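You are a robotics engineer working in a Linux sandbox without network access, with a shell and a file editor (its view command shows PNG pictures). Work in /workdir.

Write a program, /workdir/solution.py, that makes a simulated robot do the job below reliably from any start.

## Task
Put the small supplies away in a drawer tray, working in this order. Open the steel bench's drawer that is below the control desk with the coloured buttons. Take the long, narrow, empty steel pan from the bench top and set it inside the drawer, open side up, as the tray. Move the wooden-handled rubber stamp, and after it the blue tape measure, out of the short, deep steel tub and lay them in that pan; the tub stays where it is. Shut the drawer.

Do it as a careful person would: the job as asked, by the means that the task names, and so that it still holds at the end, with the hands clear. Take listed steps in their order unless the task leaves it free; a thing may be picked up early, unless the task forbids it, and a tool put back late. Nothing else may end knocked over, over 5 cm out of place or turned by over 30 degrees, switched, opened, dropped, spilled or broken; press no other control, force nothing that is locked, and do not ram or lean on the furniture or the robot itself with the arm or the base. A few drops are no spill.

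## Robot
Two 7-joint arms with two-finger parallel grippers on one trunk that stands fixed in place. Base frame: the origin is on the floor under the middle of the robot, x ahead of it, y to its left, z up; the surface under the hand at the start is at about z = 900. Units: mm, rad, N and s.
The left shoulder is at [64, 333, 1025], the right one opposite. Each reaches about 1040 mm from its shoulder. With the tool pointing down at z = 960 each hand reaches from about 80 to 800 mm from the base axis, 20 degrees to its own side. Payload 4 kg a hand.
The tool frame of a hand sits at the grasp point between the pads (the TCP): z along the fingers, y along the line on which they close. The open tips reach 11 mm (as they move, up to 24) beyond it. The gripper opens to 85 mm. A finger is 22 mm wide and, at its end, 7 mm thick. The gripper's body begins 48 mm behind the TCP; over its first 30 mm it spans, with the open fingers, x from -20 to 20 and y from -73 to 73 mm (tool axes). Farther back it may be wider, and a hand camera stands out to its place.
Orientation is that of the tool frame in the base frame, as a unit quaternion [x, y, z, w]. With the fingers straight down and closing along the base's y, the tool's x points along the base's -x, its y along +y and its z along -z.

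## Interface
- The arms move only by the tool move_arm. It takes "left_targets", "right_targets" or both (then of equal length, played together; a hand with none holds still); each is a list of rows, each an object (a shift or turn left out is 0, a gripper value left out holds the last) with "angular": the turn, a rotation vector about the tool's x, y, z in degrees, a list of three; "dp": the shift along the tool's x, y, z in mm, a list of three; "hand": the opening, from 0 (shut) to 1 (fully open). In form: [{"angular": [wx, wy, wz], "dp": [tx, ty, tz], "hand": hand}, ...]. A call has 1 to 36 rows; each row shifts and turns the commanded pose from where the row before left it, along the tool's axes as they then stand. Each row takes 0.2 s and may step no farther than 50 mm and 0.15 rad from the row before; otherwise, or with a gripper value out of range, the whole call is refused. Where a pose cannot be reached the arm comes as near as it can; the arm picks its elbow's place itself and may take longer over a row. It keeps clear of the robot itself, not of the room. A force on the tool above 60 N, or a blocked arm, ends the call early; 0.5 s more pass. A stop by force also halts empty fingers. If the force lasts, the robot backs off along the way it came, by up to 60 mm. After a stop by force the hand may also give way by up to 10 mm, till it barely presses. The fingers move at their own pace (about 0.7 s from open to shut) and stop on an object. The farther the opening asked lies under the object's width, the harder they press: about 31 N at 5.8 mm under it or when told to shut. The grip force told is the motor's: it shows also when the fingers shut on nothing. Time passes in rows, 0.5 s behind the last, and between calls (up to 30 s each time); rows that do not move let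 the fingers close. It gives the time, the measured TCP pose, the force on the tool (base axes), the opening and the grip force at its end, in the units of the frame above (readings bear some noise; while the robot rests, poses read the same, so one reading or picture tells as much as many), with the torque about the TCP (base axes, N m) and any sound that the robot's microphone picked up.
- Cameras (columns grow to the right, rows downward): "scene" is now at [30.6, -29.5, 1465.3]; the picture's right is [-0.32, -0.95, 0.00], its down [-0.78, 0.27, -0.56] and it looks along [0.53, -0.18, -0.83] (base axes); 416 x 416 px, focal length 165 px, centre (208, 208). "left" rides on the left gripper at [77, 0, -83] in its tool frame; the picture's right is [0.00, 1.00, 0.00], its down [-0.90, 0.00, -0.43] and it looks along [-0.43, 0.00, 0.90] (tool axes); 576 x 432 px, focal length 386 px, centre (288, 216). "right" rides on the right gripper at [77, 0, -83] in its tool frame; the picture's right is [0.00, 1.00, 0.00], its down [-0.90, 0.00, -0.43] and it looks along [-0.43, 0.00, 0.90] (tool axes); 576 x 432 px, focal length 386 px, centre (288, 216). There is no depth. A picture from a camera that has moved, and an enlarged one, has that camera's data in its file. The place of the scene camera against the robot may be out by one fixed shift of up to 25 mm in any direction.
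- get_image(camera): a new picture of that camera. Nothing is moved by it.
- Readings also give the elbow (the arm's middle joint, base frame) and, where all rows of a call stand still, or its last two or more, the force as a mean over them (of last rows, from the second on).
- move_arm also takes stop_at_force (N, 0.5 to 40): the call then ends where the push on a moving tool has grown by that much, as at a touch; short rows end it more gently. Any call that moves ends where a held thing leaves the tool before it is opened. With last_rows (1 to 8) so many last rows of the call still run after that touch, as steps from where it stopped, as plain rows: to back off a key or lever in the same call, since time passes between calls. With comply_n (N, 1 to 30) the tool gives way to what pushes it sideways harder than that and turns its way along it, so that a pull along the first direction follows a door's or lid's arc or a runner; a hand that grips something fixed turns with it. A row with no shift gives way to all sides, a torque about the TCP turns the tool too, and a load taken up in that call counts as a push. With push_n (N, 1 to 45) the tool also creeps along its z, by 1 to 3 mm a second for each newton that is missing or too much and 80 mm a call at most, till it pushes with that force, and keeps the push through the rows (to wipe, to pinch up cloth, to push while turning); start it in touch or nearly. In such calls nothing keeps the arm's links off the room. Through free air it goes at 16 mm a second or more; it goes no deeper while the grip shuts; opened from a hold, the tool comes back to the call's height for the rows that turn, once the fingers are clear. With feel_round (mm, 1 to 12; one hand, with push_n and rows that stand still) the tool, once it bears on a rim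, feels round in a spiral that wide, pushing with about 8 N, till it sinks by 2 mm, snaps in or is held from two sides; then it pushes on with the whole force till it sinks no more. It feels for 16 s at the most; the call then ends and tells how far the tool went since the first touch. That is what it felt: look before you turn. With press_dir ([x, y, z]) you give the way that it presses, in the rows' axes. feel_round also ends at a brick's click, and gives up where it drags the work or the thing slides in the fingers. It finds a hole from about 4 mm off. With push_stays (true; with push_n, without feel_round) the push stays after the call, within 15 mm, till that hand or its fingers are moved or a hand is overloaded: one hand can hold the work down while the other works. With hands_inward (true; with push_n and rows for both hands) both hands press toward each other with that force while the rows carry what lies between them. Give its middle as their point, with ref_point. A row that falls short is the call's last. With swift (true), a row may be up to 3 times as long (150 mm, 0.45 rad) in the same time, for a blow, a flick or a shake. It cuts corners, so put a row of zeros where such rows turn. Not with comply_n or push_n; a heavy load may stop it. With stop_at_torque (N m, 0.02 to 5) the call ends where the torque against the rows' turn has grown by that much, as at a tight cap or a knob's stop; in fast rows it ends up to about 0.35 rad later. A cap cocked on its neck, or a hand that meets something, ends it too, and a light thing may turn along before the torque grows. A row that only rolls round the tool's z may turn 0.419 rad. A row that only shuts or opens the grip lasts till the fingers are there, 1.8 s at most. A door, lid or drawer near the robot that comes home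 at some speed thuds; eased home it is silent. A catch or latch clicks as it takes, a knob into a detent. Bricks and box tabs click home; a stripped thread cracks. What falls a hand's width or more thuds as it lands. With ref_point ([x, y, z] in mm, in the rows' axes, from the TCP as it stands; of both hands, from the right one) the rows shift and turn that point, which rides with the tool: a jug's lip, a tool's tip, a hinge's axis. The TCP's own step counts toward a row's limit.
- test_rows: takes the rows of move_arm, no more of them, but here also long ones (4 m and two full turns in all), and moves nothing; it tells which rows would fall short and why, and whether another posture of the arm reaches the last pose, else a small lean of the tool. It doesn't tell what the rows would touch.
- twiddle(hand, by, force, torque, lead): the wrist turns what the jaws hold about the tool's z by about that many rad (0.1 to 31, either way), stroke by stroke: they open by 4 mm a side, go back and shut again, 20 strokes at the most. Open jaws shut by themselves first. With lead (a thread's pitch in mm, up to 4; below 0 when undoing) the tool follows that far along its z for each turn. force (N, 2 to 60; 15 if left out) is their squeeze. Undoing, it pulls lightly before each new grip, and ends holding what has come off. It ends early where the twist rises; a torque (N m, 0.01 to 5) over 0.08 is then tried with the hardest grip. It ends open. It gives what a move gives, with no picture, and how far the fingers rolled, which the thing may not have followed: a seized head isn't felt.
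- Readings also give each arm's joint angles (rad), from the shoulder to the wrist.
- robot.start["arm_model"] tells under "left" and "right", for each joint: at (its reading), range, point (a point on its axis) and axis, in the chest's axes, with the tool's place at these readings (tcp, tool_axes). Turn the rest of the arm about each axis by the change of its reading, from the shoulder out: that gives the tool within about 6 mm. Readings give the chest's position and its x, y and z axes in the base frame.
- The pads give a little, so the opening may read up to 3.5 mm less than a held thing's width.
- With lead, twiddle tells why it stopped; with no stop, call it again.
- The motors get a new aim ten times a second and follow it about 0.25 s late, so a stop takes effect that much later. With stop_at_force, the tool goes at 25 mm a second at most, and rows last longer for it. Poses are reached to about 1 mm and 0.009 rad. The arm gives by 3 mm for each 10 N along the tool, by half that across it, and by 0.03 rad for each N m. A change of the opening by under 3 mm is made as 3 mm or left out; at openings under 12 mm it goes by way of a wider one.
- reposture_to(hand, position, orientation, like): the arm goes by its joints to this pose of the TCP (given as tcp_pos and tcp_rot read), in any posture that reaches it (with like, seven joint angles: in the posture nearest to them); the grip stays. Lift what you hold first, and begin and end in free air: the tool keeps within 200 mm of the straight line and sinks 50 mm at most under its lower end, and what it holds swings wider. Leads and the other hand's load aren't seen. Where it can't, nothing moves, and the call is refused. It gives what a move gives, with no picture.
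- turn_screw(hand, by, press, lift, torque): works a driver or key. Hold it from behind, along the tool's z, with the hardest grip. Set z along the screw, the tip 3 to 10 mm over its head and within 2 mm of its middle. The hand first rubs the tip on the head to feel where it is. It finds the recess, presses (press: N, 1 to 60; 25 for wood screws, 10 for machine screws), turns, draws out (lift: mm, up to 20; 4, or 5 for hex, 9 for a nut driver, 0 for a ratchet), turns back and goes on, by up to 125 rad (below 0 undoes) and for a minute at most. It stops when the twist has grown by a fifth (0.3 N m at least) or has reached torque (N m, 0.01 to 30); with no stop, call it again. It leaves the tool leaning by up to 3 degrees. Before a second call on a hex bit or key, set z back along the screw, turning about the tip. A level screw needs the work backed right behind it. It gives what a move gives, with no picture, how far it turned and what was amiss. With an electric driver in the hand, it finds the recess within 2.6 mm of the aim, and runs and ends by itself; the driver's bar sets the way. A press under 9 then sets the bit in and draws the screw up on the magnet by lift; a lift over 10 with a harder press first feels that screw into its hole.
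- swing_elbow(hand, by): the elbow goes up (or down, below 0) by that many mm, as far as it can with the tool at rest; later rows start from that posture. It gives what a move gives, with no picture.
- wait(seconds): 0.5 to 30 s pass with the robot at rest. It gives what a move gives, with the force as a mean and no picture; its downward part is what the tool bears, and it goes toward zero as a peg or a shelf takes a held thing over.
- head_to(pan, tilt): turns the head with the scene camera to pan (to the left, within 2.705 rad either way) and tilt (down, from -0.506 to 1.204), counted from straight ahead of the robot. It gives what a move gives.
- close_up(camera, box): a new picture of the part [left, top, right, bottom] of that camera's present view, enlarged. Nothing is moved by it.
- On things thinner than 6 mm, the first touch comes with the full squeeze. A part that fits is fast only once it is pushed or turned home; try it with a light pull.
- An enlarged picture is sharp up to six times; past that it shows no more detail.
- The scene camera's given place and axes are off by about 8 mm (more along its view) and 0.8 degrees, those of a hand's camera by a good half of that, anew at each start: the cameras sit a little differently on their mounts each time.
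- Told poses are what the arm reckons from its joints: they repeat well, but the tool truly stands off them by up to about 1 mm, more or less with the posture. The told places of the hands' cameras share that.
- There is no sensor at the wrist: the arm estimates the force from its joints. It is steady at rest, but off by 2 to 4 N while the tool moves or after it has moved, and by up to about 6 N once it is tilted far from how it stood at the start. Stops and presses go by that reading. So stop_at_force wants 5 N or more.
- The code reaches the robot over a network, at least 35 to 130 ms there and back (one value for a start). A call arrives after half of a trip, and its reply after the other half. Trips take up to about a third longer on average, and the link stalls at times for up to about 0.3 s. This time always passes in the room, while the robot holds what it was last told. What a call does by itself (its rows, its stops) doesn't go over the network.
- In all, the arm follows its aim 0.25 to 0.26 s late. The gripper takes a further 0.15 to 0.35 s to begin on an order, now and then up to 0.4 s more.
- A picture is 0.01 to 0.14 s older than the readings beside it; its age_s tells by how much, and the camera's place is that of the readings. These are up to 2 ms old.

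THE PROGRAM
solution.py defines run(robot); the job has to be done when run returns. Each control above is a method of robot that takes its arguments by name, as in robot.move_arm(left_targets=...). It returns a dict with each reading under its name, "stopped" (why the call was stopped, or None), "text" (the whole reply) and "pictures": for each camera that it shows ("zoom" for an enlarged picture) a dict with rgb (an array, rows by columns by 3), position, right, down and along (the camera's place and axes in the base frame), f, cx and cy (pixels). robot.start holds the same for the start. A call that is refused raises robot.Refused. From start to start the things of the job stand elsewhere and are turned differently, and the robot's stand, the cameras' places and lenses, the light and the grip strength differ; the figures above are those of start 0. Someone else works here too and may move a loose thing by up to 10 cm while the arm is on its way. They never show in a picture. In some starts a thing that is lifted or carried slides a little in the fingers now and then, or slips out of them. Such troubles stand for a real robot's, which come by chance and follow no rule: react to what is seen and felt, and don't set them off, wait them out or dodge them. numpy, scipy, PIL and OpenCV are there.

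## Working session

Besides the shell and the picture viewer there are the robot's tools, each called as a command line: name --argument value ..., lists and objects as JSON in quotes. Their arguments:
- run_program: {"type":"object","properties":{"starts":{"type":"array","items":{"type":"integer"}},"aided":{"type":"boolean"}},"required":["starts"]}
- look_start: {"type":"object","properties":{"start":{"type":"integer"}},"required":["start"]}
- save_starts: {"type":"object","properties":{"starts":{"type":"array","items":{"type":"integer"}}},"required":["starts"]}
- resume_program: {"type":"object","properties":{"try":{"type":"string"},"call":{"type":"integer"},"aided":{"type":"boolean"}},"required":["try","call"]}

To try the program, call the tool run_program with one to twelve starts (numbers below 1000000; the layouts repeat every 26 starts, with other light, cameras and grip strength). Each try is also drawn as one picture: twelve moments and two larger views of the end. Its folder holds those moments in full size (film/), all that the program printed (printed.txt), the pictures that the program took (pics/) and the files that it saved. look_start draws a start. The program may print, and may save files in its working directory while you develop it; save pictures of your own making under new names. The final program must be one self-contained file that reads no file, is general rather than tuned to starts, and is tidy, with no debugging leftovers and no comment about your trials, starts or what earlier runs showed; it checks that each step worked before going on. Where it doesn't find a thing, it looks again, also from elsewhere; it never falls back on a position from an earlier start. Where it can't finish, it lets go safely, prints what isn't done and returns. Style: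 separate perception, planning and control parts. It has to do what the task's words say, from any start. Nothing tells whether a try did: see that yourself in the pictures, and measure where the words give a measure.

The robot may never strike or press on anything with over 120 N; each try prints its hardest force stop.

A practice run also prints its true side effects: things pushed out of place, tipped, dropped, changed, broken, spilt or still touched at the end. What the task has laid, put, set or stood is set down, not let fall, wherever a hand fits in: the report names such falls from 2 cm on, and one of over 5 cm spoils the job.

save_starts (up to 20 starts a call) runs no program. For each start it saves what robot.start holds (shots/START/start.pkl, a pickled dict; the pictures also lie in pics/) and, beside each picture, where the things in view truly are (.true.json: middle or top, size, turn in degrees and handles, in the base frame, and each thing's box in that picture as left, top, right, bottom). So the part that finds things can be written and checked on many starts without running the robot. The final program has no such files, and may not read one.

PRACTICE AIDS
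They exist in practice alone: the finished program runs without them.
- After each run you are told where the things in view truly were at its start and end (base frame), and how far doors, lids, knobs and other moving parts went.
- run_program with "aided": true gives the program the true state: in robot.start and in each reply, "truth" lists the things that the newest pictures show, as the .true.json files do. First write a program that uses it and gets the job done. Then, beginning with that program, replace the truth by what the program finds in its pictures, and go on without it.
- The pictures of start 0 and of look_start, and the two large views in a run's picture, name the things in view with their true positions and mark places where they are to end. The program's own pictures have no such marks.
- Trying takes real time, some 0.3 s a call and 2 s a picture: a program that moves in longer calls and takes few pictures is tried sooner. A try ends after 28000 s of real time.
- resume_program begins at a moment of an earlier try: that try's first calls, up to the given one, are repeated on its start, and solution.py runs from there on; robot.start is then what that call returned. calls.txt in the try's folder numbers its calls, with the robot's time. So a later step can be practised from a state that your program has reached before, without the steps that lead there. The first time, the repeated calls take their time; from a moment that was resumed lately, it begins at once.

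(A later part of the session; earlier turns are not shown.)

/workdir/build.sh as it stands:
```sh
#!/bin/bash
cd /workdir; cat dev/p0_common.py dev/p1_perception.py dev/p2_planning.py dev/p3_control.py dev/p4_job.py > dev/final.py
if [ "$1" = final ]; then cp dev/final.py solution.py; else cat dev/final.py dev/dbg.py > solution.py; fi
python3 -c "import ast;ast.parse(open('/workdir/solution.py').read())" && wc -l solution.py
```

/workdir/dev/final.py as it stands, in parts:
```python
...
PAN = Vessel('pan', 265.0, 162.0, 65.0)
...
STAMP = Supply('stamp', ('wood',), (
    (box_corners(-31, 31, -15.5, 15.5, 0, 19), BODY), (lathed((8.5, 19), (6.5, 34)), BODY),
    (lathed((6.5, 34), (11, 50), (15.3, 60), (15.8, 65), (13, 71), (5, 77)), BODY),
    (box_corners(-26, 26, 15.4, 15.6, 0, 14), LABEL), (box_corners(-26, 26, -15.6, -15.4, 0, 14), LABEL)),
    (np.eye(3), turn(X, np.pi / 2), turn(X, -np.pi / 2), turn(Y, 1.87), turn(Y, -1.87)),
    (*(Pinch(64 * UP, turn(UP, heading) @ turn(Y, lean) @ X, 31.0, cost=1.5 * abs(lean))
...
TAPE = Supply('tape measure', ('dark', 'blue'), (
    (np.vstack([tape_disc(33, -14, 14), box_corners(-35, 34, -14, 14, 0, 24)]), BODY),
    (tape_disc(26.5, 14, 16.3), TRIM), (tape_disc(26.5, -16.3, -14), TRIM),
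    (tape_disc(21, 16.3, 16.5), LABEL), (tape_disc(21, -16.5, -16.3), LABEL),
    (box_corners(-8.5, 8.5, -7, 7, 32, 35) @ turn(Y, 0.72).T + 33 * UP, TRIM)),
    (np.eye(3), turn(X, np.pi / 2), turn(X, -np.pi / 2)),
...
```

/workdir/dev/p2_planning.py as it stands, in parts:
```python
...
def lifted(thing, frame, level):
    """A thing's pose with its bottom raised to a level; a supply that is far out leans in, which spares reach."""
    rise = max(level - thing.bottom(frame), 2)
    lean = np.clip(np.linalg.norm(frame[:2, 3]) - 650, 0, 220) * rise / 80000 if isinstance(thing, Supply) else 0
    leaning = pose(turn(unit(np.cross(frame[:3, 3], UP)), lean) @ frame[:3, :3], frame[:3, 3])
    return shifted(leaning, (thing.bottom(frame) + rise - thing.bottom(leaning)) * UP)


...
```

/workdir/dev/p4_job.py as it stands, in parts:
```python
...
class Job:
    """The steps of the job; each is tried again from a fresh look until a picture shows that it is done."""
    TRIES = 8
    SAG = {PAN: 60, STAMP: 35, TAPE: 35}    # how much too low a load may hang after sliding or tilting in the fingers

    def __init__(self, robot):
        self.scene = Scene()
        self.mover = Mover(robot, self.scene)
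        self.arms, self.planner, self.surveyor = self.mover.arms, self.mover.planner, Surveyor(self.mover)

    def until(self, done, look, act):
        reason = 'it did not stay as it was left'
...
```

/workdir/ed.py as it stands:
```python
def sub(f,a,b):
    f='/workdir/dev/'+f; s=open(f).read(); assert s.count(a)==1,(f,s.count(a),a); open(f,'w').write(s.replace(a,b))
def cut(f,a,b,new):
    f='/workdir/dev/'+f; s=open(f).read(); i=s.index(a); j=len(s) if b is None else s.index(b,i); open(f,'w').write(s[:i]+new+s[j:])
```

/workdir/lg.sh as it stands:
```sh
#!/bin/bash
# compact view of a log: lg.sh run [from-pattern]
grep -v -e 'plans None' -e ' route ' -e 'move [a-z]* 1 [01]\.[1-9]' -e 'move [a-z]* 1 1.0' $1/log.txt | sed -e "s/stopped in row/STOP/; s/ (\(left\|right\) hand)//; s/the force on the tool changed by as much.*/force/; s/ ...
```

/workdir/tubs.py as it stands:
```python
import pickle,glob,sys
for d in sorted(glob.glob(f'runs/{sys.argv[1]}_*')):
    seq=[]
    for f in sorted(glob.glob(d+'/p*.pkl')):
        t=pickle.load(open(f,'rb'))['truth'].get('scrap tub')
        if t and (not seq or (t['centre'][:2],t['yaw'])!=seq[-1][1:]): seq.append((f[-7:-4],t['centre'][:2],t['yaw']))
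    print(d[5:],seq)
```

```bash
cd /workdir && python - <<'E'
exec(open('/workdir/ed.py').read())
sub('p2_planning.py',"rise / 80000","rise / 100000")
sub('p4_job.py',"SAG = {PAN: 60, STAMP: 35, TAPE: 35}","SAG = {PAN: 60, STAMP: 50, TAPE: 50}")
E
./build.sh final; (OMP_NUM_THREADS=1 python t24.py 0 > a.txt & OMP_NUM_THREADS=1 python t24.py 1 > b.txt; wait); cat a.txt b.txt; (OMP_NUM_THREADS=1 python t18.py 1 2 0 1 2 3 4 5 6 7 8 9 10 11 12 > a.txt & OMP_NUM_THREADS=1 python t18.py 2 2 13 14 15 16 17 18 19 20 21 22 23 24 25 > b.txt; wait); cat a.txt b.txt
```

```text
1880 solution.py
1 [ 778. -113.] | stamp r2.1 z961 t28 room 55 | tape  r6.3 z971 t19 room 99 > r1.5 z951 t26 room 55 6s
4 [813. -78.] | stamp r2.7 z961 t32 room 55 | tape  r7.8 z977 t30 room 99 > r2.0 z951 t26 room 55 9s
6 [573. 248.] | stamp l0.8 z960 t0 room 55 | tape  l3.3 z972 t0 room 99 > l0.7 z951 t10 room 55 15s
20 [644. 248.] | stamp l1.1 z960 t10 room 55 | tape  l3.0 z949 t0 room 99 > l0.9 z951 t19 room 55 17s
0 [ 848. -113.] | stamp r3.5 z962 t36 room 55 | tape  r8.8 z977 t34 room 99 > r2.5 z951 t34 room 55 4s
2 [778. -42.] | stamp r2.2 z961 t28 room 55 | tape  r7.4 z977 t30 room 99 > r1.3 z951 t26 room 55 10s
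5 [742. -78.] | stamp r2.1 z961 t24 room 55 | tape  r5.3 z971 t19 room 99 > r1.3 z951 t19 room 55 11s
10 [ 813. -148.] | stamp r2.5 z961 t28 room 55 | tape  r7.7 z977 t30 room 99 > r1.5 z951 t26 room 55 7s
0  | r2.0 L35 g17 | r0.6 L35 g75 | r3.0 L35 g22 3s
1  | r1.6 L35 g30 | r2.0 L35 g17 | r3.0 L135 g45 4s
2  | r2.3 L135 g26 | r1.1 L35 g12 | r2.2 L135 g0 3s
3  | r1.7 L35 g37 | r1.7 L35 g18 | r1.7 L35 g53 2s
4  | r0.8 L35 g25 | r2.3 L35 g10 | r2.3 L135 g45 3s
5  | r1.6 L35 g35> r4.7 L35 g10 | r7.0 L135 g2 | r1.5 L35 g8> r4.7 L35 g10 5s
6  | r4.9 L135 g38 | r1.5 L35 g17 | l3.7 L135 g12 2s
7  | r1.4 L35 g14 | r2.5 L35 g20 | r2.6 L135 g58 3s
8  | r2.5 L135 g57 | r2.4 L135 g37 | r2.6 L135 g1 2s
9  | r1.7 L35 g41 | r2.1 L35 g14 | r1.7 L35 g51 1s
10  | r1.7 L35 g83 | r2.0 L35 g27 | r1.6 L35 g60 2s
11  | r0.7 L35 g70 | r0.7 L35 g73 | r1.4 L35 g54 2s
12  | r2.6 L135 g57 | r2.5 L35 g16 | r2.7 L135 g4 2s
13  | r2.0 L35 g20 | r2.0 L35 g35 | r2.8 L35 g18 2s
14  | l2.9 L135 g49 | l1.8 L35 g21 | l2.2 L35 g19 2s
15  | r3.2 L35 g17 | r2.0 L35 g21 | r1.5 L35 g37 3s
16  | r2.3 L35 g20 | r3.0 L35 g12 | r2.4 L35 g20 2s
17  | r2.3 L35 g25 | l2.1 L35 g25 | r2.3 L35 g19 2s
18  | r1.9 L35 g16 | r1.3 L35 g36 | r1.4 L35 g21 1s
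19  | r3.0 L35 g18 | r0.9 L35 g41 | r2.2 L35 g21 2s
20  | l5.2 L35 g10 | l6.1 L135 g58 | l4.4 L35 g15 3s
21  | r1.5 L35 g59 | r1.4 L35 g43 | r1.8 L35 g70 1s
22  | r1.9 L35 g13 | r2.7 L135 g47 | r2.5 L135 g57 2s
23  | r3.5 L135 g57 | r3.5 L135 g9 | r1.4 L35 g99> r1.7 L35 g37 7s
24  | r1.8 L35 g83 | r1.4 L35 g64 | r1.5 L35 g50 2s
25  | r2.2 L35 g77 | r2.1 L35 g25 | r2.2 L35 g22 3s
```

```bash
cd /workdir && ./build.sh
```

```text
1978 solution.py
```

run_program --starts '[7824,5212,5202,311,120,7806]' --aided true

```text
start 7824: the program ran to its end; ended at 357 s after 187 calls; force stops 0; side effects: none; picture: runs/042_start7824/film.png
truly, at the start (base frame, mm): stationery drawer middle [697.0, -315.0, 771.0], slid to 0.0 (shut 0.0, open 380.0); small steel pan middle [410.0, -518.0, 932.0], turned -166.0 degrees; rubber stamp middle [838.0, -173.0, 943.0], turned -135.0 degrees; small pan top [410.0, -518.0, 904.0], turned -166.0 degrees; tape measure middle [788.0, -123.0, 937.0], turned -135.0 degrees; front flap of the packing case middle [540.0, -688.0, 1141.0], turned to 100.0 degrees (shut 0.0, open 125.0); scrap tub middle [813.0, -148.0, 940.0], turned -135.0 degrees; left flap of the packing case middle [776.0, -688.0, 1137.0], turned to 100.0 degrees (shut 0.0, open 125.0)
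truly, at the end (base frame, mm): stationery drawer middle [697.0, -315.0, 771.0], slid to -0.0 (shut 0.0, open 380.0); small steel pan middle [799.0, -309.0, 767.0], turned -135.0 degrees; rubber stamp middle [837.0, -271.0, 778.0], turned -139.0 degrees; tape measure middle [762.0, -346.0, 772.0], turned -135.0 degrees; front flap of the packing case middle [540.0, -688.0, 1141.0], turned to 100.0 degrees (shut 0.0, open 125.0)
truly, parts that move: stationery drawer slides from 0 (shut) to 380 (open) mm: 0 at the start, 0 to 330.5 on the way, -0 at the end; front flap of the packing case turns from 0 (shut) to 125 (open) degrees: 100 at the start, 100 to 100 on the way, 100 at the end; left flap of the packing case turns from 0 (shut) to 125 (open) degrees: 100 at the start, 100 to 100 on the way, 100 at the end; right flap of the packing case turns from 0 (shut) to 125 (open) degrees: 100 at the start, 100 to 100 on the way, 100 at the end; emergency stop slides from 0 (shut) to 9 (open) mm: 0 at the start, 0 to 0 on the way, 0 at the end; count zero button slides from 0 (shut) to 5 (open) mm: -0 at the start, -0 to -0 on the way, -0 at the end; reset button slides from 0 (shut) to 5 (open) mm: -0 at the start, -0 to -0 on the way, -0 at the end; stop button slides from 0 (shut) to 5 (open) mm: -0 at the start, -0 to -0 on the way, -0 at the end
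Trying again, as the tape measure slipped out.
wall 368s cpu 55s pics 37

start 5212: the program ran to its end; ended at 352 s after 171 calls; force stops 0; side effects: none; picture: runs/042_start5212/film.png
truly, at the start (base frame, mm): stationery drawer middle [697.0, -245.0, 771.0], slid to 0.0 (shut 0.0, open 380.0); small steel pan middle [700.0, -303.0, 932.0], turned 137.0 degrees; rubber stamp middle [838.0, -103.0, 943.0], turned -135.0 degrees; small pan top [700.0, -303.0, 904.0], turned 137.0 degrees; tape measure middle [788.0, -53.0, 937.0], turned -135.0 degrees; front flap of the packing case middle [539.0, -617.0, 1141.0], turned to 100.0 degrees (shut 0.0, open 125.0)
truly, at the end (base frame, mm): stationery drawer middle [697.0, -245.0, 771.0], slid to -0.0 (shut 0.0, open 380.0); small steel pan middle [736.0, -184.0, 767.0], turned -135.0 degrees; rubber stamp middle [776.0, -138.0, 778.0], turned -125.0 degrees; tape measure middle [699.0, -221.0, 772.0], turned -135.0 degrees; front flap of the packing case middle [539.0, -617.0, 1141.0], turned to 100.0 degrees (shut 0.0, open 125.0)
truly, parts that move: stationery drawer slides from 0 (shut) to 380 (open) mm: 0 at the start, 0 to 330 on the way, -0 at the end; front flap of the packing case turns from 0 (shut) to 125 (open) degrees: 100 at the start, 100 to 100 on the way, 100 at the end; right flap of the packing case turns from 0 (shut) to 125 (open) degrees: 100 at the start, 100 to 100 on the way, 100 at the end; left flap of the packing case turns from 0 (shut) to 125 (open) degrees: 100 at the start, 100 to 100 on the way, 100 at the end; emergency stop slides from 0 (shut) to 9 (open) mm: 0 at the start, 0 to 0 on the way, 0 at the end; count zero button slides from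 0 (shut) to 5 (open) mm: -0 at the start, -0 to -0 on the way, -0 at the end; jog button slides from 0 (shut) to 5 (open) mm: -0 at the start, -0 to -0 on the way, -0 at the end; reset button slides from 0 (shut) to 5 (open) mm: -0 at the start, -0 to -0 on the way, -0 at the end
wall 361s cpu 46s pics 32

start 5202: the program ran to its end; ended at 402 s after 205 calls; force stops 0; side effects: none; picture: runs/042_start5202/film.png
truly, at the start (base frame, mm): stationery drawer middle [662.0, -209.0, 771.0], slid to 0.0 (shut 0.0, open 380.0); small steel pan middle [612.0, -254.0, 932.0], turned -153.0 degrees; rubber stamp middle [803.0, -67.0, 943.0], turned -135.0 degrees; small pan top [612.0, -254.0, 904.0], turned -153.0 degrees; tape measure middle [753.0, -17.0, 937.0], turned -135.0 degrees; front flap of the packing case middle [504.0, -582.0, 1141.0], turned to 100.0 degrees (shut 0.0, open 125.0)
truly, at the end (base frame, mm): stationery drawer middle [662.0, -209.0, 771.0], slid to -0.0 (shut 0.0, open 380.0); small steel pan middle [702.0, -147.0, 767.0], turned -135.0 degrees; rubber stamp middle [743.0, -105.0, 778.0], turned -131.0 degrees; tape measure middle [665.0, -184.0, 772.0], turned -136.0 degrees; front flap of the packing case middle [504.0, -582.0, 1141.0], turned to 100.0 degrees (shut 0.0, open 125.0); right flap of the packing case middle [504.0, -818.0, 1137.0], turned to 100.0 degrees (shut 0.0, open 125.0)
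truly, parts that move: stationery drawer slides from 0 (shut) to 380 (open) mm: 0 at the start, 0 to 282.1 on the way, -0 at the end; front flap of the packing case turns from 0 (shut) to 125 (open) degrees: 100 at the start, 100 to 100 on the way, 100 at the end; right flap of the packing case turns from 0 (shut) to 125 (open) degrees: 100 at the start, 100 to 100 on the way, 100 at the end; left flap of the packing case turns from 0 (shut) to 125 (open) degrees: 100 at the start, 100 to 100 on the way, 100 at the end; emergency stop slides from 0 (shut) to 9 (open) mm: 0 at the start, 0 to 0 on the way, 0 at the end; count zero button slides from 0 (shut) to 5 (open) mm: -0 at the start, -0 to -0 on the way, -0 at the end; jog button slides from 0 (shut) to 5 (open) mm: -0 at the start, -0 to -0 on the way, -0 at the end; mode switch turns from 0 (shut) to 100 (open) degrees: -0 at the start, -0 to -0 on the way, -0 at the end
Trying again, as the pan is not where it was.
wall 409s cpu 63s pics 39

start 311: the program ran to its end; ended at 328 s after 163 calls; force stops 0; side effects: none; picture: runs/042_start311/film.png
truly, at the start (base frame, mm): stationery drawer middle [697.0, -315.0, 771.0], slid to 0.0 (shut 0.0, open 380.0); small steel pan middle [414.0, -518.0, 932.0], turned 148.0 degrees; rubber stamp middle [838.0, -173.0, 943.0], turned -135.0 degrees; small pan top [414.0, -518.0, 904.0], turned 148.0 degrees; tape measure middle [788.0, -123.0, 937.0], turned -135.0 degrees; front flap of the packing case middle [540.0, -688.0, 1141.0], turned to 100.0 degrees (shut 0.0, open 125.0); left flap of the packing case middle [776.0, -688.0, 1137.0], turned to 100.0 degrees (shut 0.0, open 125.0)
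truly, at the end (base frame, mm): stationery drawer middle [697.0, -315.0, 771.0], slid to -0.0 (shut 0.0, open 380.0); small steel pan middle [742.0, -249.0, 767.0], turned -135.0 degrees; rubber stamp middle [785.0, -207.0, 778.0], turned -126.0 degrees; tape measure middle [705.0, -286.0, 772.0], turned -135.0 degrees; front flap of the packing case middle [540.0, -688.0, 1141.0], turned to 100.0 degrees (shut 0.0, open 125.0)
truly, parts that move: stationery drawer slides from 0 (shut) to 380 (open) mm: 0 at the start, 0 to 331.3 on the way, -0 at the end; front flap of the packing case turns from 0 (shut) to 125 (open) degrees: 100 at the start, 100 to 100 on the way, 100 at the end; left flap of the packing case turns from 0 (shut) to 125 (open) degrees: 100 at the start, 100 to 100 on the way, 100 at the end; right flap of the packing case turns from 0 (shut) to 125 (open) degrees: 100 at the start, 100 to 100 on the way, 100 at the end; reset button slides from 0 (shut) to 5 (open) mm: -0 at the start, -0 to -0 on the way, -0 at the end; stop button slides from 0 (shut) to 5 (open) mm: -0 at the start, -0 to -0 on the way, -0 at the end; jog button slides from 0 (shut) to 5 (open) mm: -0 at the start, -0 to -0 on the way, -0 at the end; emergency stop slides from 0 (shut) to 9 (open) mm: 0 at the start, 0 to 0 on the way, 0 at the end
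wall 336s cpu 43s pics 32

start 120: the program ran to its end; ended at 338 s after 170 calls; force stops 0; side effects: none; picture: runs/042_start120/film.png
truly, at the start (base frame, mm): stationery drawer middle [662.0, -280.0, 771.0], slid to 0.0 (shut 0.0, open 380.0); small steel pan middle [528.0, -387.0, 932.0], turned 92.0 degrees; rubber stamp middle [803.0, -138.0, 943.0], turned -135.0 degrees; small pan top [528.0, -387.0, 904.0], turned 92.0 degrees; tape measure middle [753.0, -88.0, 937.0], turned -135.0 degrees; front flap of the packing case middle [504.0, -652.0, 1141.0], turned to 100.0 degrees (shut 0.0, open 125.0); scrap tub middle [778.0, -113.0, 940.0], turned -135.0 degrees
truly, at the end (base frame, mm): stationery drawer middle [662.0, -280.0, 771.0], slid to -0.0 (shut 0.0, open 380.0); small steel pan middle [707.0, -212.0, 767.0], turned -135.0 degrees; rubber stamp middle [747.0, -170.0, 778.0], turned -143.0 degrees; tape measure middle [673.0, -249.0, 772.0], turned -135.0 degrees; front flap of the packing case middle [504.0, -652.0, 1141.0], turned to 100.0 degrees (shut 0.0, open 125.0)
truly, parts that move: stationery drawer slides from 0 (shut) to 380 (open) mm: 0 at the start, 0 to 278 on the way, -0 at the end; front flap of the packing case turns from 0 (shut) to 125 (open) degrees: 100 at the start, 100 to 100 on the way, 100 at the end; right flap of the packing case turns from 0 (shut) to 125 (open) degrees: 100 at the start, 100 to 100 on the way, 100 at the end; left flap of the packing case turns from 0 (shut) to 125 (open) degrees: 100 at the start, 100 to 100 on the way, 100 at the end; reset button slides from 0 (shut) to 5 (open) mm: -0 at the start, -0 to -0 on the way, -0 at the end; stop button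 slides from 0 (shut) to 5 (open) mm: -0 at the start, -0 to -0 on the way, -0 at the end; jog button slides from 0 (shut) to 5 (open) mm: -0 at the start, -0 to -0 on the way, -0 at the end; emergency stop slides from 0 (shut) to 9 (open) mm: 0 at the start, 0 to 0 on the way, 0 at the end
wall 343s cpu 45s pics 33

start 7806: the program ran to its end; ended at 309 s after 142 calls; force stops 0; side effects: none; picture: runs/042_start7806/film.png
truly, at the start (base frame, mm): stationery drawer middle [740.0, 132.0, 771.0], slid to 0.0 (shut 0.0, open 380.0); small steel pan middle [779.0, 132.0, 932.0], turned -140.0 degrees; rubber stamp middle [598.0, 272.0, 943.0], turned -45.0 degrees; small pan top [779.0, 132.0, 904.0], turned -140.0 degrees; tape measure middle [548.0, 223.0, 937.0], turned -45.0 degrees; scrap tub middle [573.0, 247.0, 940.0], turned -45.0 degrees
truly, at the end (base frame, mm): stationery drawer middle [740.0, 132.0, 771.0], slid to -0.0 (shut 0.0, open 380.0); small steel pan middle [674.0, 175.0, 767.0], turned -45.0 degrees; rubber stamp middle [639.0, 213.0, 778.0], turned -45.0 degrees; tape measure middle [710.0, 138.0, 772.0], turned -90.0 degrees
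truly, parts that move: stationery drawer slides from 0 (shut) to 380 (open) mm: 0 at the start, 0 to 333.6 on the way, -0 at the end; stop button slides from 0 (shut) to 5 (open) mm: -0 at the start, -0 to -0 on the way, -0 at the end; reset button slides from 0 (shut) to 5 (open) mm: -0 at the start, -0 to -0 on the way, -0 at the end; jog button slides from 0 (shut) to 5 (open) mm: -0 at the start, -0 to -0 on the way, -0 at the end; speed dial turns from 0 (shut) to 100 (open) degrees: 50 at the start, 50 to 50 on the way, 50 at the end; pitch dial turns from 0 (shut) to 100 (open) degrees: 100 at the start, 100 to 100 on the way, 100 at the end; count zero button slides from 0 (shut) to 5 (open) mm: -0 at the start, -0 to -0 on the way, -0 at the end; left flap of the packing case turns from 0 (shut) to 125 (open) degrees: 100 at the start, 100 to 100 on the way, 100 at the end
wall 317s cpu 39s pics 29
```

```bash
cd /workdir && python tubs.py 042; ./lg.sh runs/042_start7824 180 | sed -n '/plans tape/,$p' | grep -v 'outline\|follow' | head -60; echo; for s in 5212 5202 311 120 7806; do echo == $s; ./lg.sh runs/042_start$s 150 | grep -e 'sf: 7' -e 'sf: 12' -e 'plans [pst]' -e PRINT -e 'short'| cut -c1-140; done
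```

```text
042_start120 [('p00', [778.0, -113.0], -135.0)]
042_start311 [('p04', [813.0, -148.0], -135.0)]
042_start5202 [('p05', [778.0, -42.0], -135.0)]
042_start5212 [('p04', [813.0, -78.0], -135.0)]
042_start7806 [('p00', [573.0, 247.0], -45.0)]
042_start7824 [('p00', [813.0, -148.0], -135.0)]
[ 182.9 #92] plans tape measure 4644 37 right cost 10.56 (7.22) grip [775.0, -136.0, 972.0] tilt 19 w 32.5 end [515.0, -124.0, 807.0] gap 2.6 2.3s
[ 182.9 #92] plans tape measure 1548 20 right cost 6.97 (4.90) grip [782.0, -128.0, 977.0] tilt 30 w 32.5 end [806.0, -153.0, 977.0] gap 3.3 0.6s
[ 200.4 #98]   move right 2  {sf: 9} tcp [762.3, -147.9, 1024.5] F [1.2, -1.6, 2.6] w 40.2  
[ 203.3 #100]   move right 2  {sf: 9} tcp [782.2, -127.9, 977.6] F [1.3, -2.7, 1.8] w 40.2  
[ 204.5 #101]   move right 1 0.0 tcp [781.8, -129.1, 977.0] F [0.4, -2.7, 2.1] w 31.8 g 22.4  
[ 205.2 #102]   move right 1  tcp [782.1, -127.9, 977.4] F [0.2, -2.0, 1.0] w 31.8  
[ 206.2 #103]   move right 1  tcp [789.3, -137.0, 979.3] F [0.8, -1.6, 1.0] w 31.8  
[ 207.1 #104]   move right 1  tcp [797.6, -144.9, 979.3] F [0.4, -1.6, 1.2] w 31.8  
[ 207.8 #105]   move right 1  tcp [806.4, -153.6, 981.5] F [1.2, 0.2, 3.2] w 31.8  
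[ 208.9 #106]   move right 1  {sf: 7} tcp [805.5, -153.9, 981.5] F [0.6, 0.6, 1.9] w 31.8 STOP 1: force
[ 210.0 #107]   move right 1  {sf: 12} tcp [806.0, -153.6, 981.2] F [-1.0, -0.8, 12.5] w 31.8  
[ 214.4 #109]   move right 8  tcp [789.6, -168.7, 1066.1] F [-0.7, -0.2, 1.0] w 40.9  
[ 225.8 #117] find tape measure [24] score 0.72 [811.8, -147.1, 937.0] err [-0.2, 0.9, 0.0] yaw 0.4 tilt 0/1 0.7s
[ 228.6 #119] find tape measure [24, 25] score 0.73 [810.8, -148.1, 937.0] err [-1.2, -0.1, 0.0] yaw 0.0 tilt 0/1 1.4s
[ 228.6 #119] find stamp [24, 25] score 0.36 [679.8, -79.1, 938.5] err [75.8, -42.1, 160.5] yaw 16.1 tilt 0/0 1.1s
[ 228.6 #119] plans tape measure 5400 20 right cost 1.15 (0.80) grip [810.0, -148.0, 951.0] tilt 30 w 32.5 end [527.0, -114.0, 786.0] gap 8.7 1.1s
[ 237.7 #124]   move right 2  {sf: 9} tcp [790.8, -167.8, 997.9] F [1.5, 0.5, 2.6] w 48.6  
[ 240.5 #126]   move right 2  {sf: 9} tcp [810.4, -147.8, 950.3] F [-0.4, -0.2, 2.7] w 48.6  
[ 241.9 #127]   move right 1 0.0 tcp [810.4, -148.2, 951.3] F [-0.3, -0.5, 1.8] w 31.8 g 22.2  
[ 243.6 #128]   move right 12  tcp [805.0, -146.9, 1020.3] F [0.9, -0.1, 1.0] w 0.0 STOP 7: the held thing left the tool; the commanded pose is now the 
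[ 244.3 #129]   move right 1 0.0 tcp [805.0, -146.9, 1020.4] F [0.1, -0.3, 2.6] w 0.0 g 17.9  
[ 245.1 #130]   move right 1  tcp [805.1, -146.4, 1038.0] F [0.1, 1.3, 2.4] w 0.0  
[ 245.1 #130] PRINT Trying again, as the tape measure slipped out.
[ 246.0 #131]   move right 1 0.0 tcp [805.1, -146.4, 1038.5] F [0.3, 1.1, 3.2] w 0.0 g 17.3  
[ 256.6 #138] find tape measure [29] score 0.71 [814.3, -146.7, 937.0] err [-0.7, 0.3, 0.0] yaw -0.3 tilt 0/1 0.8s
[ 259.4 #140] find tape measure [29, 30] score 0.72 [814.3, -146.7, 937.0] err [-0.7, 0.3, 0.0] yaw 0.7 tilt 0/1 1.4s
[ 259.4 #140] find stamp [29, 30] score 0.37 [661.5, -92.3, 915.8] err [57.5, -55.3, 137.8] yaw -40.6 tilt 90/0 1.3s
[ 259.4 #140] plans tape measure 5400 20 right cost 1.17 (0.82) grip [814.0, -147.0, 951.0] tilt 30 w 32.5 end [527.0, -114.0, 786.0] gap 8.7 1.1s
[ 268.7 #145]   move right 2  {sf: 9} tcp [792.6, -165.3, 998.5] F [1.6, 1.3, 3.6] w 49.3  
[ 271.5 #147]   move right 2  {sf: 9} tcp [814.1, -146.9, 950.7] F [1.9, -1.0, 1.6] w 49.3  
[ 273.2 #148]   move right 1 0.0 tcp [813.9, -147.2, 950.8] F [2.4, -1.3, 1.5] w 31.8 g 22.6  
[ 276.2 #149]   move right 12  tcp [803.4, -144.6, 1087.9] F [-1.7, -1.0, -0.6] w 31.8  
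[ 277.7 #150]   move right 5  tcp [711.1, -134.3, 1085.8] F [-0.4, -0.5, 0.0] w 31.8  
[ 279.3 #151]   move right 5  tcp [622.8, -123.9, 1081.8] F [0.8, -0.3, -0.1] w 31.8  
[ 280.9 #152]   move right 5  tcp [527.2, -113.6, 1082.1] F [-0.2, -0.3, -0.1] w 31.8  
[ 293.9 #154]   move right 11  {sf: 7} tcp [526.5, -113.4, 791.6] F [2.5, 0.2, -0.5] w 31.8 STOP 11: force
[ 295.2 #155]   move right 1  {sf: 12} tcp [528.0, -113.4, 788.6] F [0.6, 1.3, -0.2] w 31.8 STOP 1: force
[ 298.4 #157]   move right 7  tcp [510.3, -129.4, 874.9] F [0.0, -0.5, 2.8] w 48.3  
[ 304.3 #161] find tape measure [34] score 0.72 [527.9, -112.9, 772.0] err [-0.1, 0.1, 0.0] yaw 0.0 tilt 0/1 0.6s
[ 307.6 #163] find tape measure [34, 35] score 0.72 [527.4, -113.4, 772.0] err [-0.6, -0.4, 0.0] yaw 0.6 tilt 0/1 1.3s
[ 307.6 #163] find stamp [34, 35] score 0.73 [602.4, -38.4, 777.5] err [-1.6, -1.4, -0.5] yaw -1.3 tilt 0/0 1.3s
[ 307.6 #163] plans drawer 360 16 right cost 0.69 (0.18) grip [327.0, 55.0, 793.0] tilt 41 w 12.0 end [559.0, -179.0, 793.0] gap 11.2 0.3s
[ 321.6 #169]   move right 3  {sf: 12} tcp [327.0, 54.3, 793.1] F [0.7, 2.4, 1.9] w 34.3  
[ 323.0 #170]   move right 1 0.0 tcp [327.0, 54.3, 793.4] F [1.5, 1.9, 2.5] w 11.5 g 22.9  
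[ 327.8 #171]   move right 21  {'comply_n': 8} tcp [536.0, -154.8, 793.0] F [-14.4, 11.0, 0.8] w 11.5  
[ 329.7 #172]   move right 7  tcp [552.6, -171.5, 792.9] F [-17.8, 10.9, 4.2] w 11.5  
[ 332.1 #173]   move right 9  tcp [558.9, -177.9, 793.1] F [-17.5, 10.9, 2.6] w 11.5  
[ 333.5 #174]   move right 4  tcp [561.0, -179.9, 793.0] F [-19.4, 11.2, 3.1] w 11.5  
[ 334.8 #175]   move right 4  tcp [561.1, -179.9, 793.0] F [-24.2, 13.9, 2.5] w 11.5  
[ 336.2 #176]   move right 4  tcp [561.3, -180.0, 792.5] F [-26.9, 16.6, 2.2] w 11.5  
[ 337.5 #177]   move right 4  tcp [563.0, -180.6, 790.8] F [-29.0, 19.0, 1.4] w 11.5  
[ 338.5 #178]   move right 2  tcp [563.0, -180.6, 790.7] F [-21.0, 17.4, 1.4] w 11.5  
[ 341.6 #180]   move right 5  tcp [545.1, -168.3, 846.0] F [0.7, -1.8, 0.4] w 32.5  

== 5212
[  55.8 #29]   move right 3  {sf: 12} tcp [588.1, -83.7, 793.0] F [-1.7, 2.4, 0.7] w 33.4  
[  86.5 #45] plans pan 1728 20 right cost 2.51 (1.74) grip [614.0, -222.0, 937.0] tilt 18 w 13.0 end [421.0, -34.0, 772.0] gap 7.9 1.6s
[ 127.9 #60]   move right 11  {sf: 7} tcp [420.0, -32.9, 772.1] F [-1.1, 1.2, -1.7] w 13.3 STOP 11: force
[ 144.5 #71] plans stamp 5400 20 right cost 2.25 (1.25) grip [840.0, -102.0, 961.0] tilt 28 w 31.0 end [540.0, 89.0, 796.0] gap 7.8 0.9s
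[ 181.3 #85]   move right 11  {sf: 7} tcp [540.3, 89.0, 802.8] F [-1.6, 2.0, 0.6] w 30.0 STOP 11: force
[ 182.5 #86]   move right 1  {sf: 12} tcp [540.6, 89.4, 802.9] F [-1.6, 1.1, 0.9] w 30.0 STOP 1: force
[ 203.6 #99] plans tape measure 5400 36 right cost 11.34 (8.75) grip [782.0, -58.0, 977.0] tilt 30 w 32.5 end [458.0, 7.0, 812.0] gap 3.3 3.
[ 203.6 #99] plans tape measure 1800 20 right cost 7.90 (5.33) grip [782.0, -58.0, 977.0] tilt 30 w 32.5 end [803.0, -77.0, 977.0] gap 3.3 0
[ 253.8 #125] plans tape measure 5400 20 right cost 1.52 (1.46) grip [814.0, -78.0, 957.0] tilt 30 w 32.5 end [467.0, 14.0, 792.0] gap 10.1 
[ 288.3 #139]   move right 11  {sf: 7} tcp [467.1, 14.1, 794.1] F [0.1, -1.3, -0.6] w 31.9 STOP 11: force
[ 315.1 #152]   move right 3  {sf: 12} tcp [325.6, 121.1, 792.6] F [-2.3, 1.4, 1.0] w 34.6  
== 5202
[  54.7 #30]   move right 3  {sf: 12} tcp [554.7, -45.4, 793.2] F [-2.5, -0.1, 1.4] w 33.6  
[  84.0 #46] plans pan 3996 20 right cost 2.59 (1.31) grip [508.0, -307.0, 937.0] tilt 18 w 13.0 end [421.0, -32.0, 772.0] gap 7.6 1.7s
[ 103.0 #56] PRINT Trying again, as the pan is not where it was.
[ 110.7 #61] plans pan 2376 NONE 2.8s
[ 110.7 #61] plans pan 10692 20 right cost 1.04 (0.18) grip [586.0, -362.0, 937.0] tilt 18 w 13.0 end [398.0, -500.0, 937.0] gap 7.9 0.7s
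[ 136.5 #75]   move right 2  {sf: 7} tcp [398.2, -499.4, 952.4] F [-0.7, 1.3, -0.6] w 17.6 STOP 2: force
[ 137.5 #76]   move right 1  {sf: 12} tcp [398.3, -499.6, 952.0] F [-0.5, 1.8, -1.5] w 17.3 STOP 1: force
[ 149.1 #83] plans pan 3996 14 right cost 0.83 (0.00) grip [401.0, -498.0, 937.0] tilt 18 w 13.0 end [421.0, -32.0, 772.0] gap 7.6 1.0s
[ 183.7 #97]   move right 7  {sf: 7} tcp [419.1, -31.2, 771.7] F [-1.4, 2.4, -0.2] w 13.1 STOP 7: force
[ 199.8 #107] plans stamp 5400 19 right cost 1.90 (1.25) grip [807.0, -67.0, 961.0] tilt 28 w 31.0 end [544.0, 91.0, 796.0] gap 7.7 1.0s
[ 240.5 #123]   move right 11  {sf: 7} tcp [544.3, 91.3, 802.6] F [-0.5, 1.3, 2.2] w 30.1 STOP 11: force
[ 241.8 #124]   move right 1  {sf: 12} tcp [544.3, 91.8, 802.4] F [-0.3, 1.7, 2.1] w 30.1 STOP 1: force
[ 261.4 #136] plans tape measure 5400 52 left cost 9.32 (5.96) grip [762.0, -26.0, 937.0] tilt 26 w 70.0 end [465.0, 4.0, 772.0] gap 2.4 7.4
[ 261.4 #136] plans tape measure 1400 20 right cost 7.05 (4.89) grip [748.0, -23.0, 977.0] tilt 30 w 32.5 end [772.0, -48.0, 977.0] gap 2.9 
[ 306.1 #159] plans tape measure 5400 20 right cost 0.93 (0.80) grip [778.0, -42.0, 951.0] tilt 30 w 32.5 end [467.0, 15.0, 786.0] gap 8.7 1
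[ 340.7 #173]   move right 11  {sf: 7} tcp [466.1, 15.9, 788.0] F [-0.1, 2.9, 0.0] w 32.0 STOP 11: force
[ 368.5 #187]   move right 3  {sf: 12} tcp [356.5, 154.4, 793.5] F [-1.7, 1.8, 1.6] w 33.9  
== 311
[  47.2 #24]   move right 3  {sf: 12} tcp [561.2, -180.6, 792.6] F [-0.7, -0.7, -2.0] w 34.3  
[  78.0 #41] plans pan 3600 20 right cost 2.13 (0.97) grip [378.0, -574.0, 937.0] tilt 18 w 13.0 end [553.0, -62.0, 772.0] gap 7.9 1.1s
[ 110.4 #54]   move right 7  {sf: 7} tcp [552.9, -61.5, 771.3] F [0.3, -0.8, -3.4] w 13.2 STOP 7: force
[ 126.5 #64] plans stamp 5400 20 right cost 2.19 (1.25) grip [840.0, -174.0, 961.0] tilt 28 w 31.0 end [549.0, 23.0, 796.0] gap 7.4 1.0s
[ 167.5 #80]   move right 11  {sf: 7} tcp [549.5, 23.5, 801.7] F [-0.9, -0.2, 1.0] w 29.9 STOP 11: force
[ 168.7 #81]   move right 1  {sf: 12} tcp [549.9, 23.3, 801.4] F [-0.9, -0.5, 1.0] w 29.9 STOP 1: force
[ 187.8 #92] plans tape measure 5400 37 right cost 10.59 (7.23) grip [775.0, -136.0, 972.0] tilt 19 w 32.5 end [457.0, -63.0, 807.0] gap 2.4
[ 187.8 #92] plans tape measure 1800 19 right cost 7.11 (4.90) grip [782.0, -128.0, 977.0] tilt 30 w 32.5 end [807.0, -154.0, 977.0] gap 2.8
[ 231.0 #117] plans tape measure 5400 20 right cost 1.28 (0.68) grip [812.0, -150.0, 951.0] tilt 26 w 32.5 end [472.0, -53.0, 786.0] gap 9.8
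[ 266.0 #131]   move right 11  {sf: 7} tcp [471.1, -51.3, 785.3] F [-0.6, 0.9, -0.9] w 31.9 STOP 11: force
[ 293.4 #145]   move right 3  {sf: 12} tcp [326.9, 54.8, 792.9] F [-0.5, -0.6, -1.4] w 33.7  
== 120
[  54.3 #29]   move right 3  {sf: 12} tcp [522.7, -146.5, 792.4] F [1.7, -0.5, 3.2] w 34.4  
[  81.4 #45] plans pan 3600 17 right cost 2.53 (1.27) grip [523.0, -273.0, 937.0] tilt 18 w 13.0 end [429.0, -99.0, 772.0] gap 7.6 1.2s
[ 118.0 #60]   move right 7  {sf: 7} tcp [429.1, -98.9, 771.3] F [2.2, 1.4, -2.2] w 13.2 STOP 7: force
[ 132.9 #70] plans stamp 5400 20 right cost 1.84 (0.98) grip [806.0, -138.0, 961.0] tilt 26 w 31.0 end [549.0, 23.0, 796.0] gap 8.5 0.9s
[ 173.3 #86]   move right 11  {sf: 7} tcp [549.5, 23.2, 802.2] F [1.3, 1.3, 0.1] w 30.0 STOP 11: force
[ 174.5 #87]   move right 1  {sf: 12} tcp [549.6, 22.8, 801.9] F [2.1, -0.5, 0.4] w 30.0 STOP 1: force
[ 194.2 #99] plans tape measure 5400 17 right cost 7.92 (5.17) grip [750.0, -90.0, 971.0] tilt 19 w 32.5 end [472.0, -56.0, 806.0] gap 1.7 1
[ 194.2 #99] plans tape measure 1800 20 right cost 5.75 (2.71) grip [750.0, -90.0, 971.0] tilt 19 w 32.5 end [774.0, -114.0, 971.0] gap 1.7 
[ 244.1 #125] plans tape measure 5400 20 right cost 1.01 (0.95) grip [777.0, -114.0, 951.0] tilt 26 w 32.5 end [475.0, -54.0, 786.0] gap 9.2
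[ 279.4 #139]   move right 11  {sf: 7} tcp [475.4, -53.9, 785.9] F [0.8, -1.5, -1.9] w 32.0 STOP 11: force
[ 304.1 #152]   move right 3  {sf: 12} tcp [324.9, 47.9, 792.7] F [0.1, 2.0, 1.9] w 34.0  
== 7806
[  52.6 #28]   move left 3  {sf: 12} tcp [576.9, 24.9, 793.4] F [0.4, 0.6, 0.2] w 33.7  
[  75.8 #41] plans pan 1008 20 right cost 5.01 (1.78) grip [688.0, 58.0, 937.0] tilt 18 w 13.0 end [521.0, -142.0, 772.0] gap 7.9 1.8s
[ 125.4 #59]   move right 11  {sf: 7} tcp [521.1, -142.1, 771.9] F [-1.2, -1.8, -2.1] w 13.3 STOP 11: force
[ 154.6 #74] plans stamp 5400 20 left cost 0.62 (0.31) grip [596.0, 272.0, 960.0] tilt 0 w 31.0 end [402.0, -24.0, 795.0] gap 19.0 0.9s
[ 192.2 #88]   move left 11  {sf: 7} tcp [402.2, -23.4, 795.4] F [0.3, 0.9, 0.9] w 30.7 STOP 11: force
[ 212.9 #100] plans tape measure 5400 57 left cost 5.12 (3.37) grip [548.0, 222.0, 937.0] tilt 0 w 70.0 end [474.0, -97.0, 772.0] gap 4.6 5.
[ 251.1 #113]   move left 11  {sf: 7} tcp [474.2, -97.6, 772.1] F [0.1, 0.7, -0.9] w 72.2 STOP 11: force
[ 272.8 #124]   move left 3  {sf: 12} tcp [341.3, -212.2, 793.1] F [1.2, -0.1, -0.2] w 34.0  
```

```bash
cd /workdir && ./build.sh final && cp solution.py dev/good_042.py && awk 'length>120' solution.py | wc -l && diff dev/good_033.py solution.py; python -m pyflakes solution.py 2>&1 | head
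```

```text
1880 solution.py
0
686a687
> HEADROOMS = ((10, 2.2), (30, 1.4), (55, 0))     # over a rim, with their costs: a load that has slid should still pass
1204c1205
<     lean = np.clip(np.linalg.norm(frame[:2, 3]) - 650, 0, 220) * rise / 80000 if isinstance(thing, Supply) else 0
---
>     lean = np.clip(np.linalg.norm(frame[:2, 3]) - 650, 0, 220) * rise / 100000 if isinstance(thing, Supply) else 0
1292c1293,1294
<     holds, levels = pan_holds(), [(BENCH_Z + 35, 0), (BENCH_Z + TUB.height + 18, 1.2)]
---
>     over_tub = [(BENCH_Z + TUB.height + room, 1.2 + cost) for room, cost in HEADROOMS[1:]]
>     holds, levels = pan_holds(), [(BENCH_Z + 35, 0), *over_tub]
1303c1305,1306
<     level = DRAWER_FLOOR + PAN.height + 20 if is_low(start) else BENCH_Z + TUB.height + 10
---
>     rim = DRAWER_FLOOR + PAN.height if is_low(start) else BENCH_Z + TUB.height
>     levels, level = [(rim + room, cost) for room, cost in HEADROOMS], rim + HEADROOMS[0][0]
1306c1309
<     direct = planner.carries(supply, holds, goals, [(level, 0.7), (level + 18, 0)], postures)
---
>     direct = planner.carries(supply, holds, goals, levels, postures)
1689c1692
<     SAG = {PAN: 60, STAMP: 35, TAPE: 35}    # how much too low a load may hang after sliding or tilting in the fingers
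---
>     SAG = {PAN: 60, STAMP: 50, TAPE: 50}    # how much too low a load may hang after sliding or tilting in the fingers
python3.13: No module named pyflakes
```

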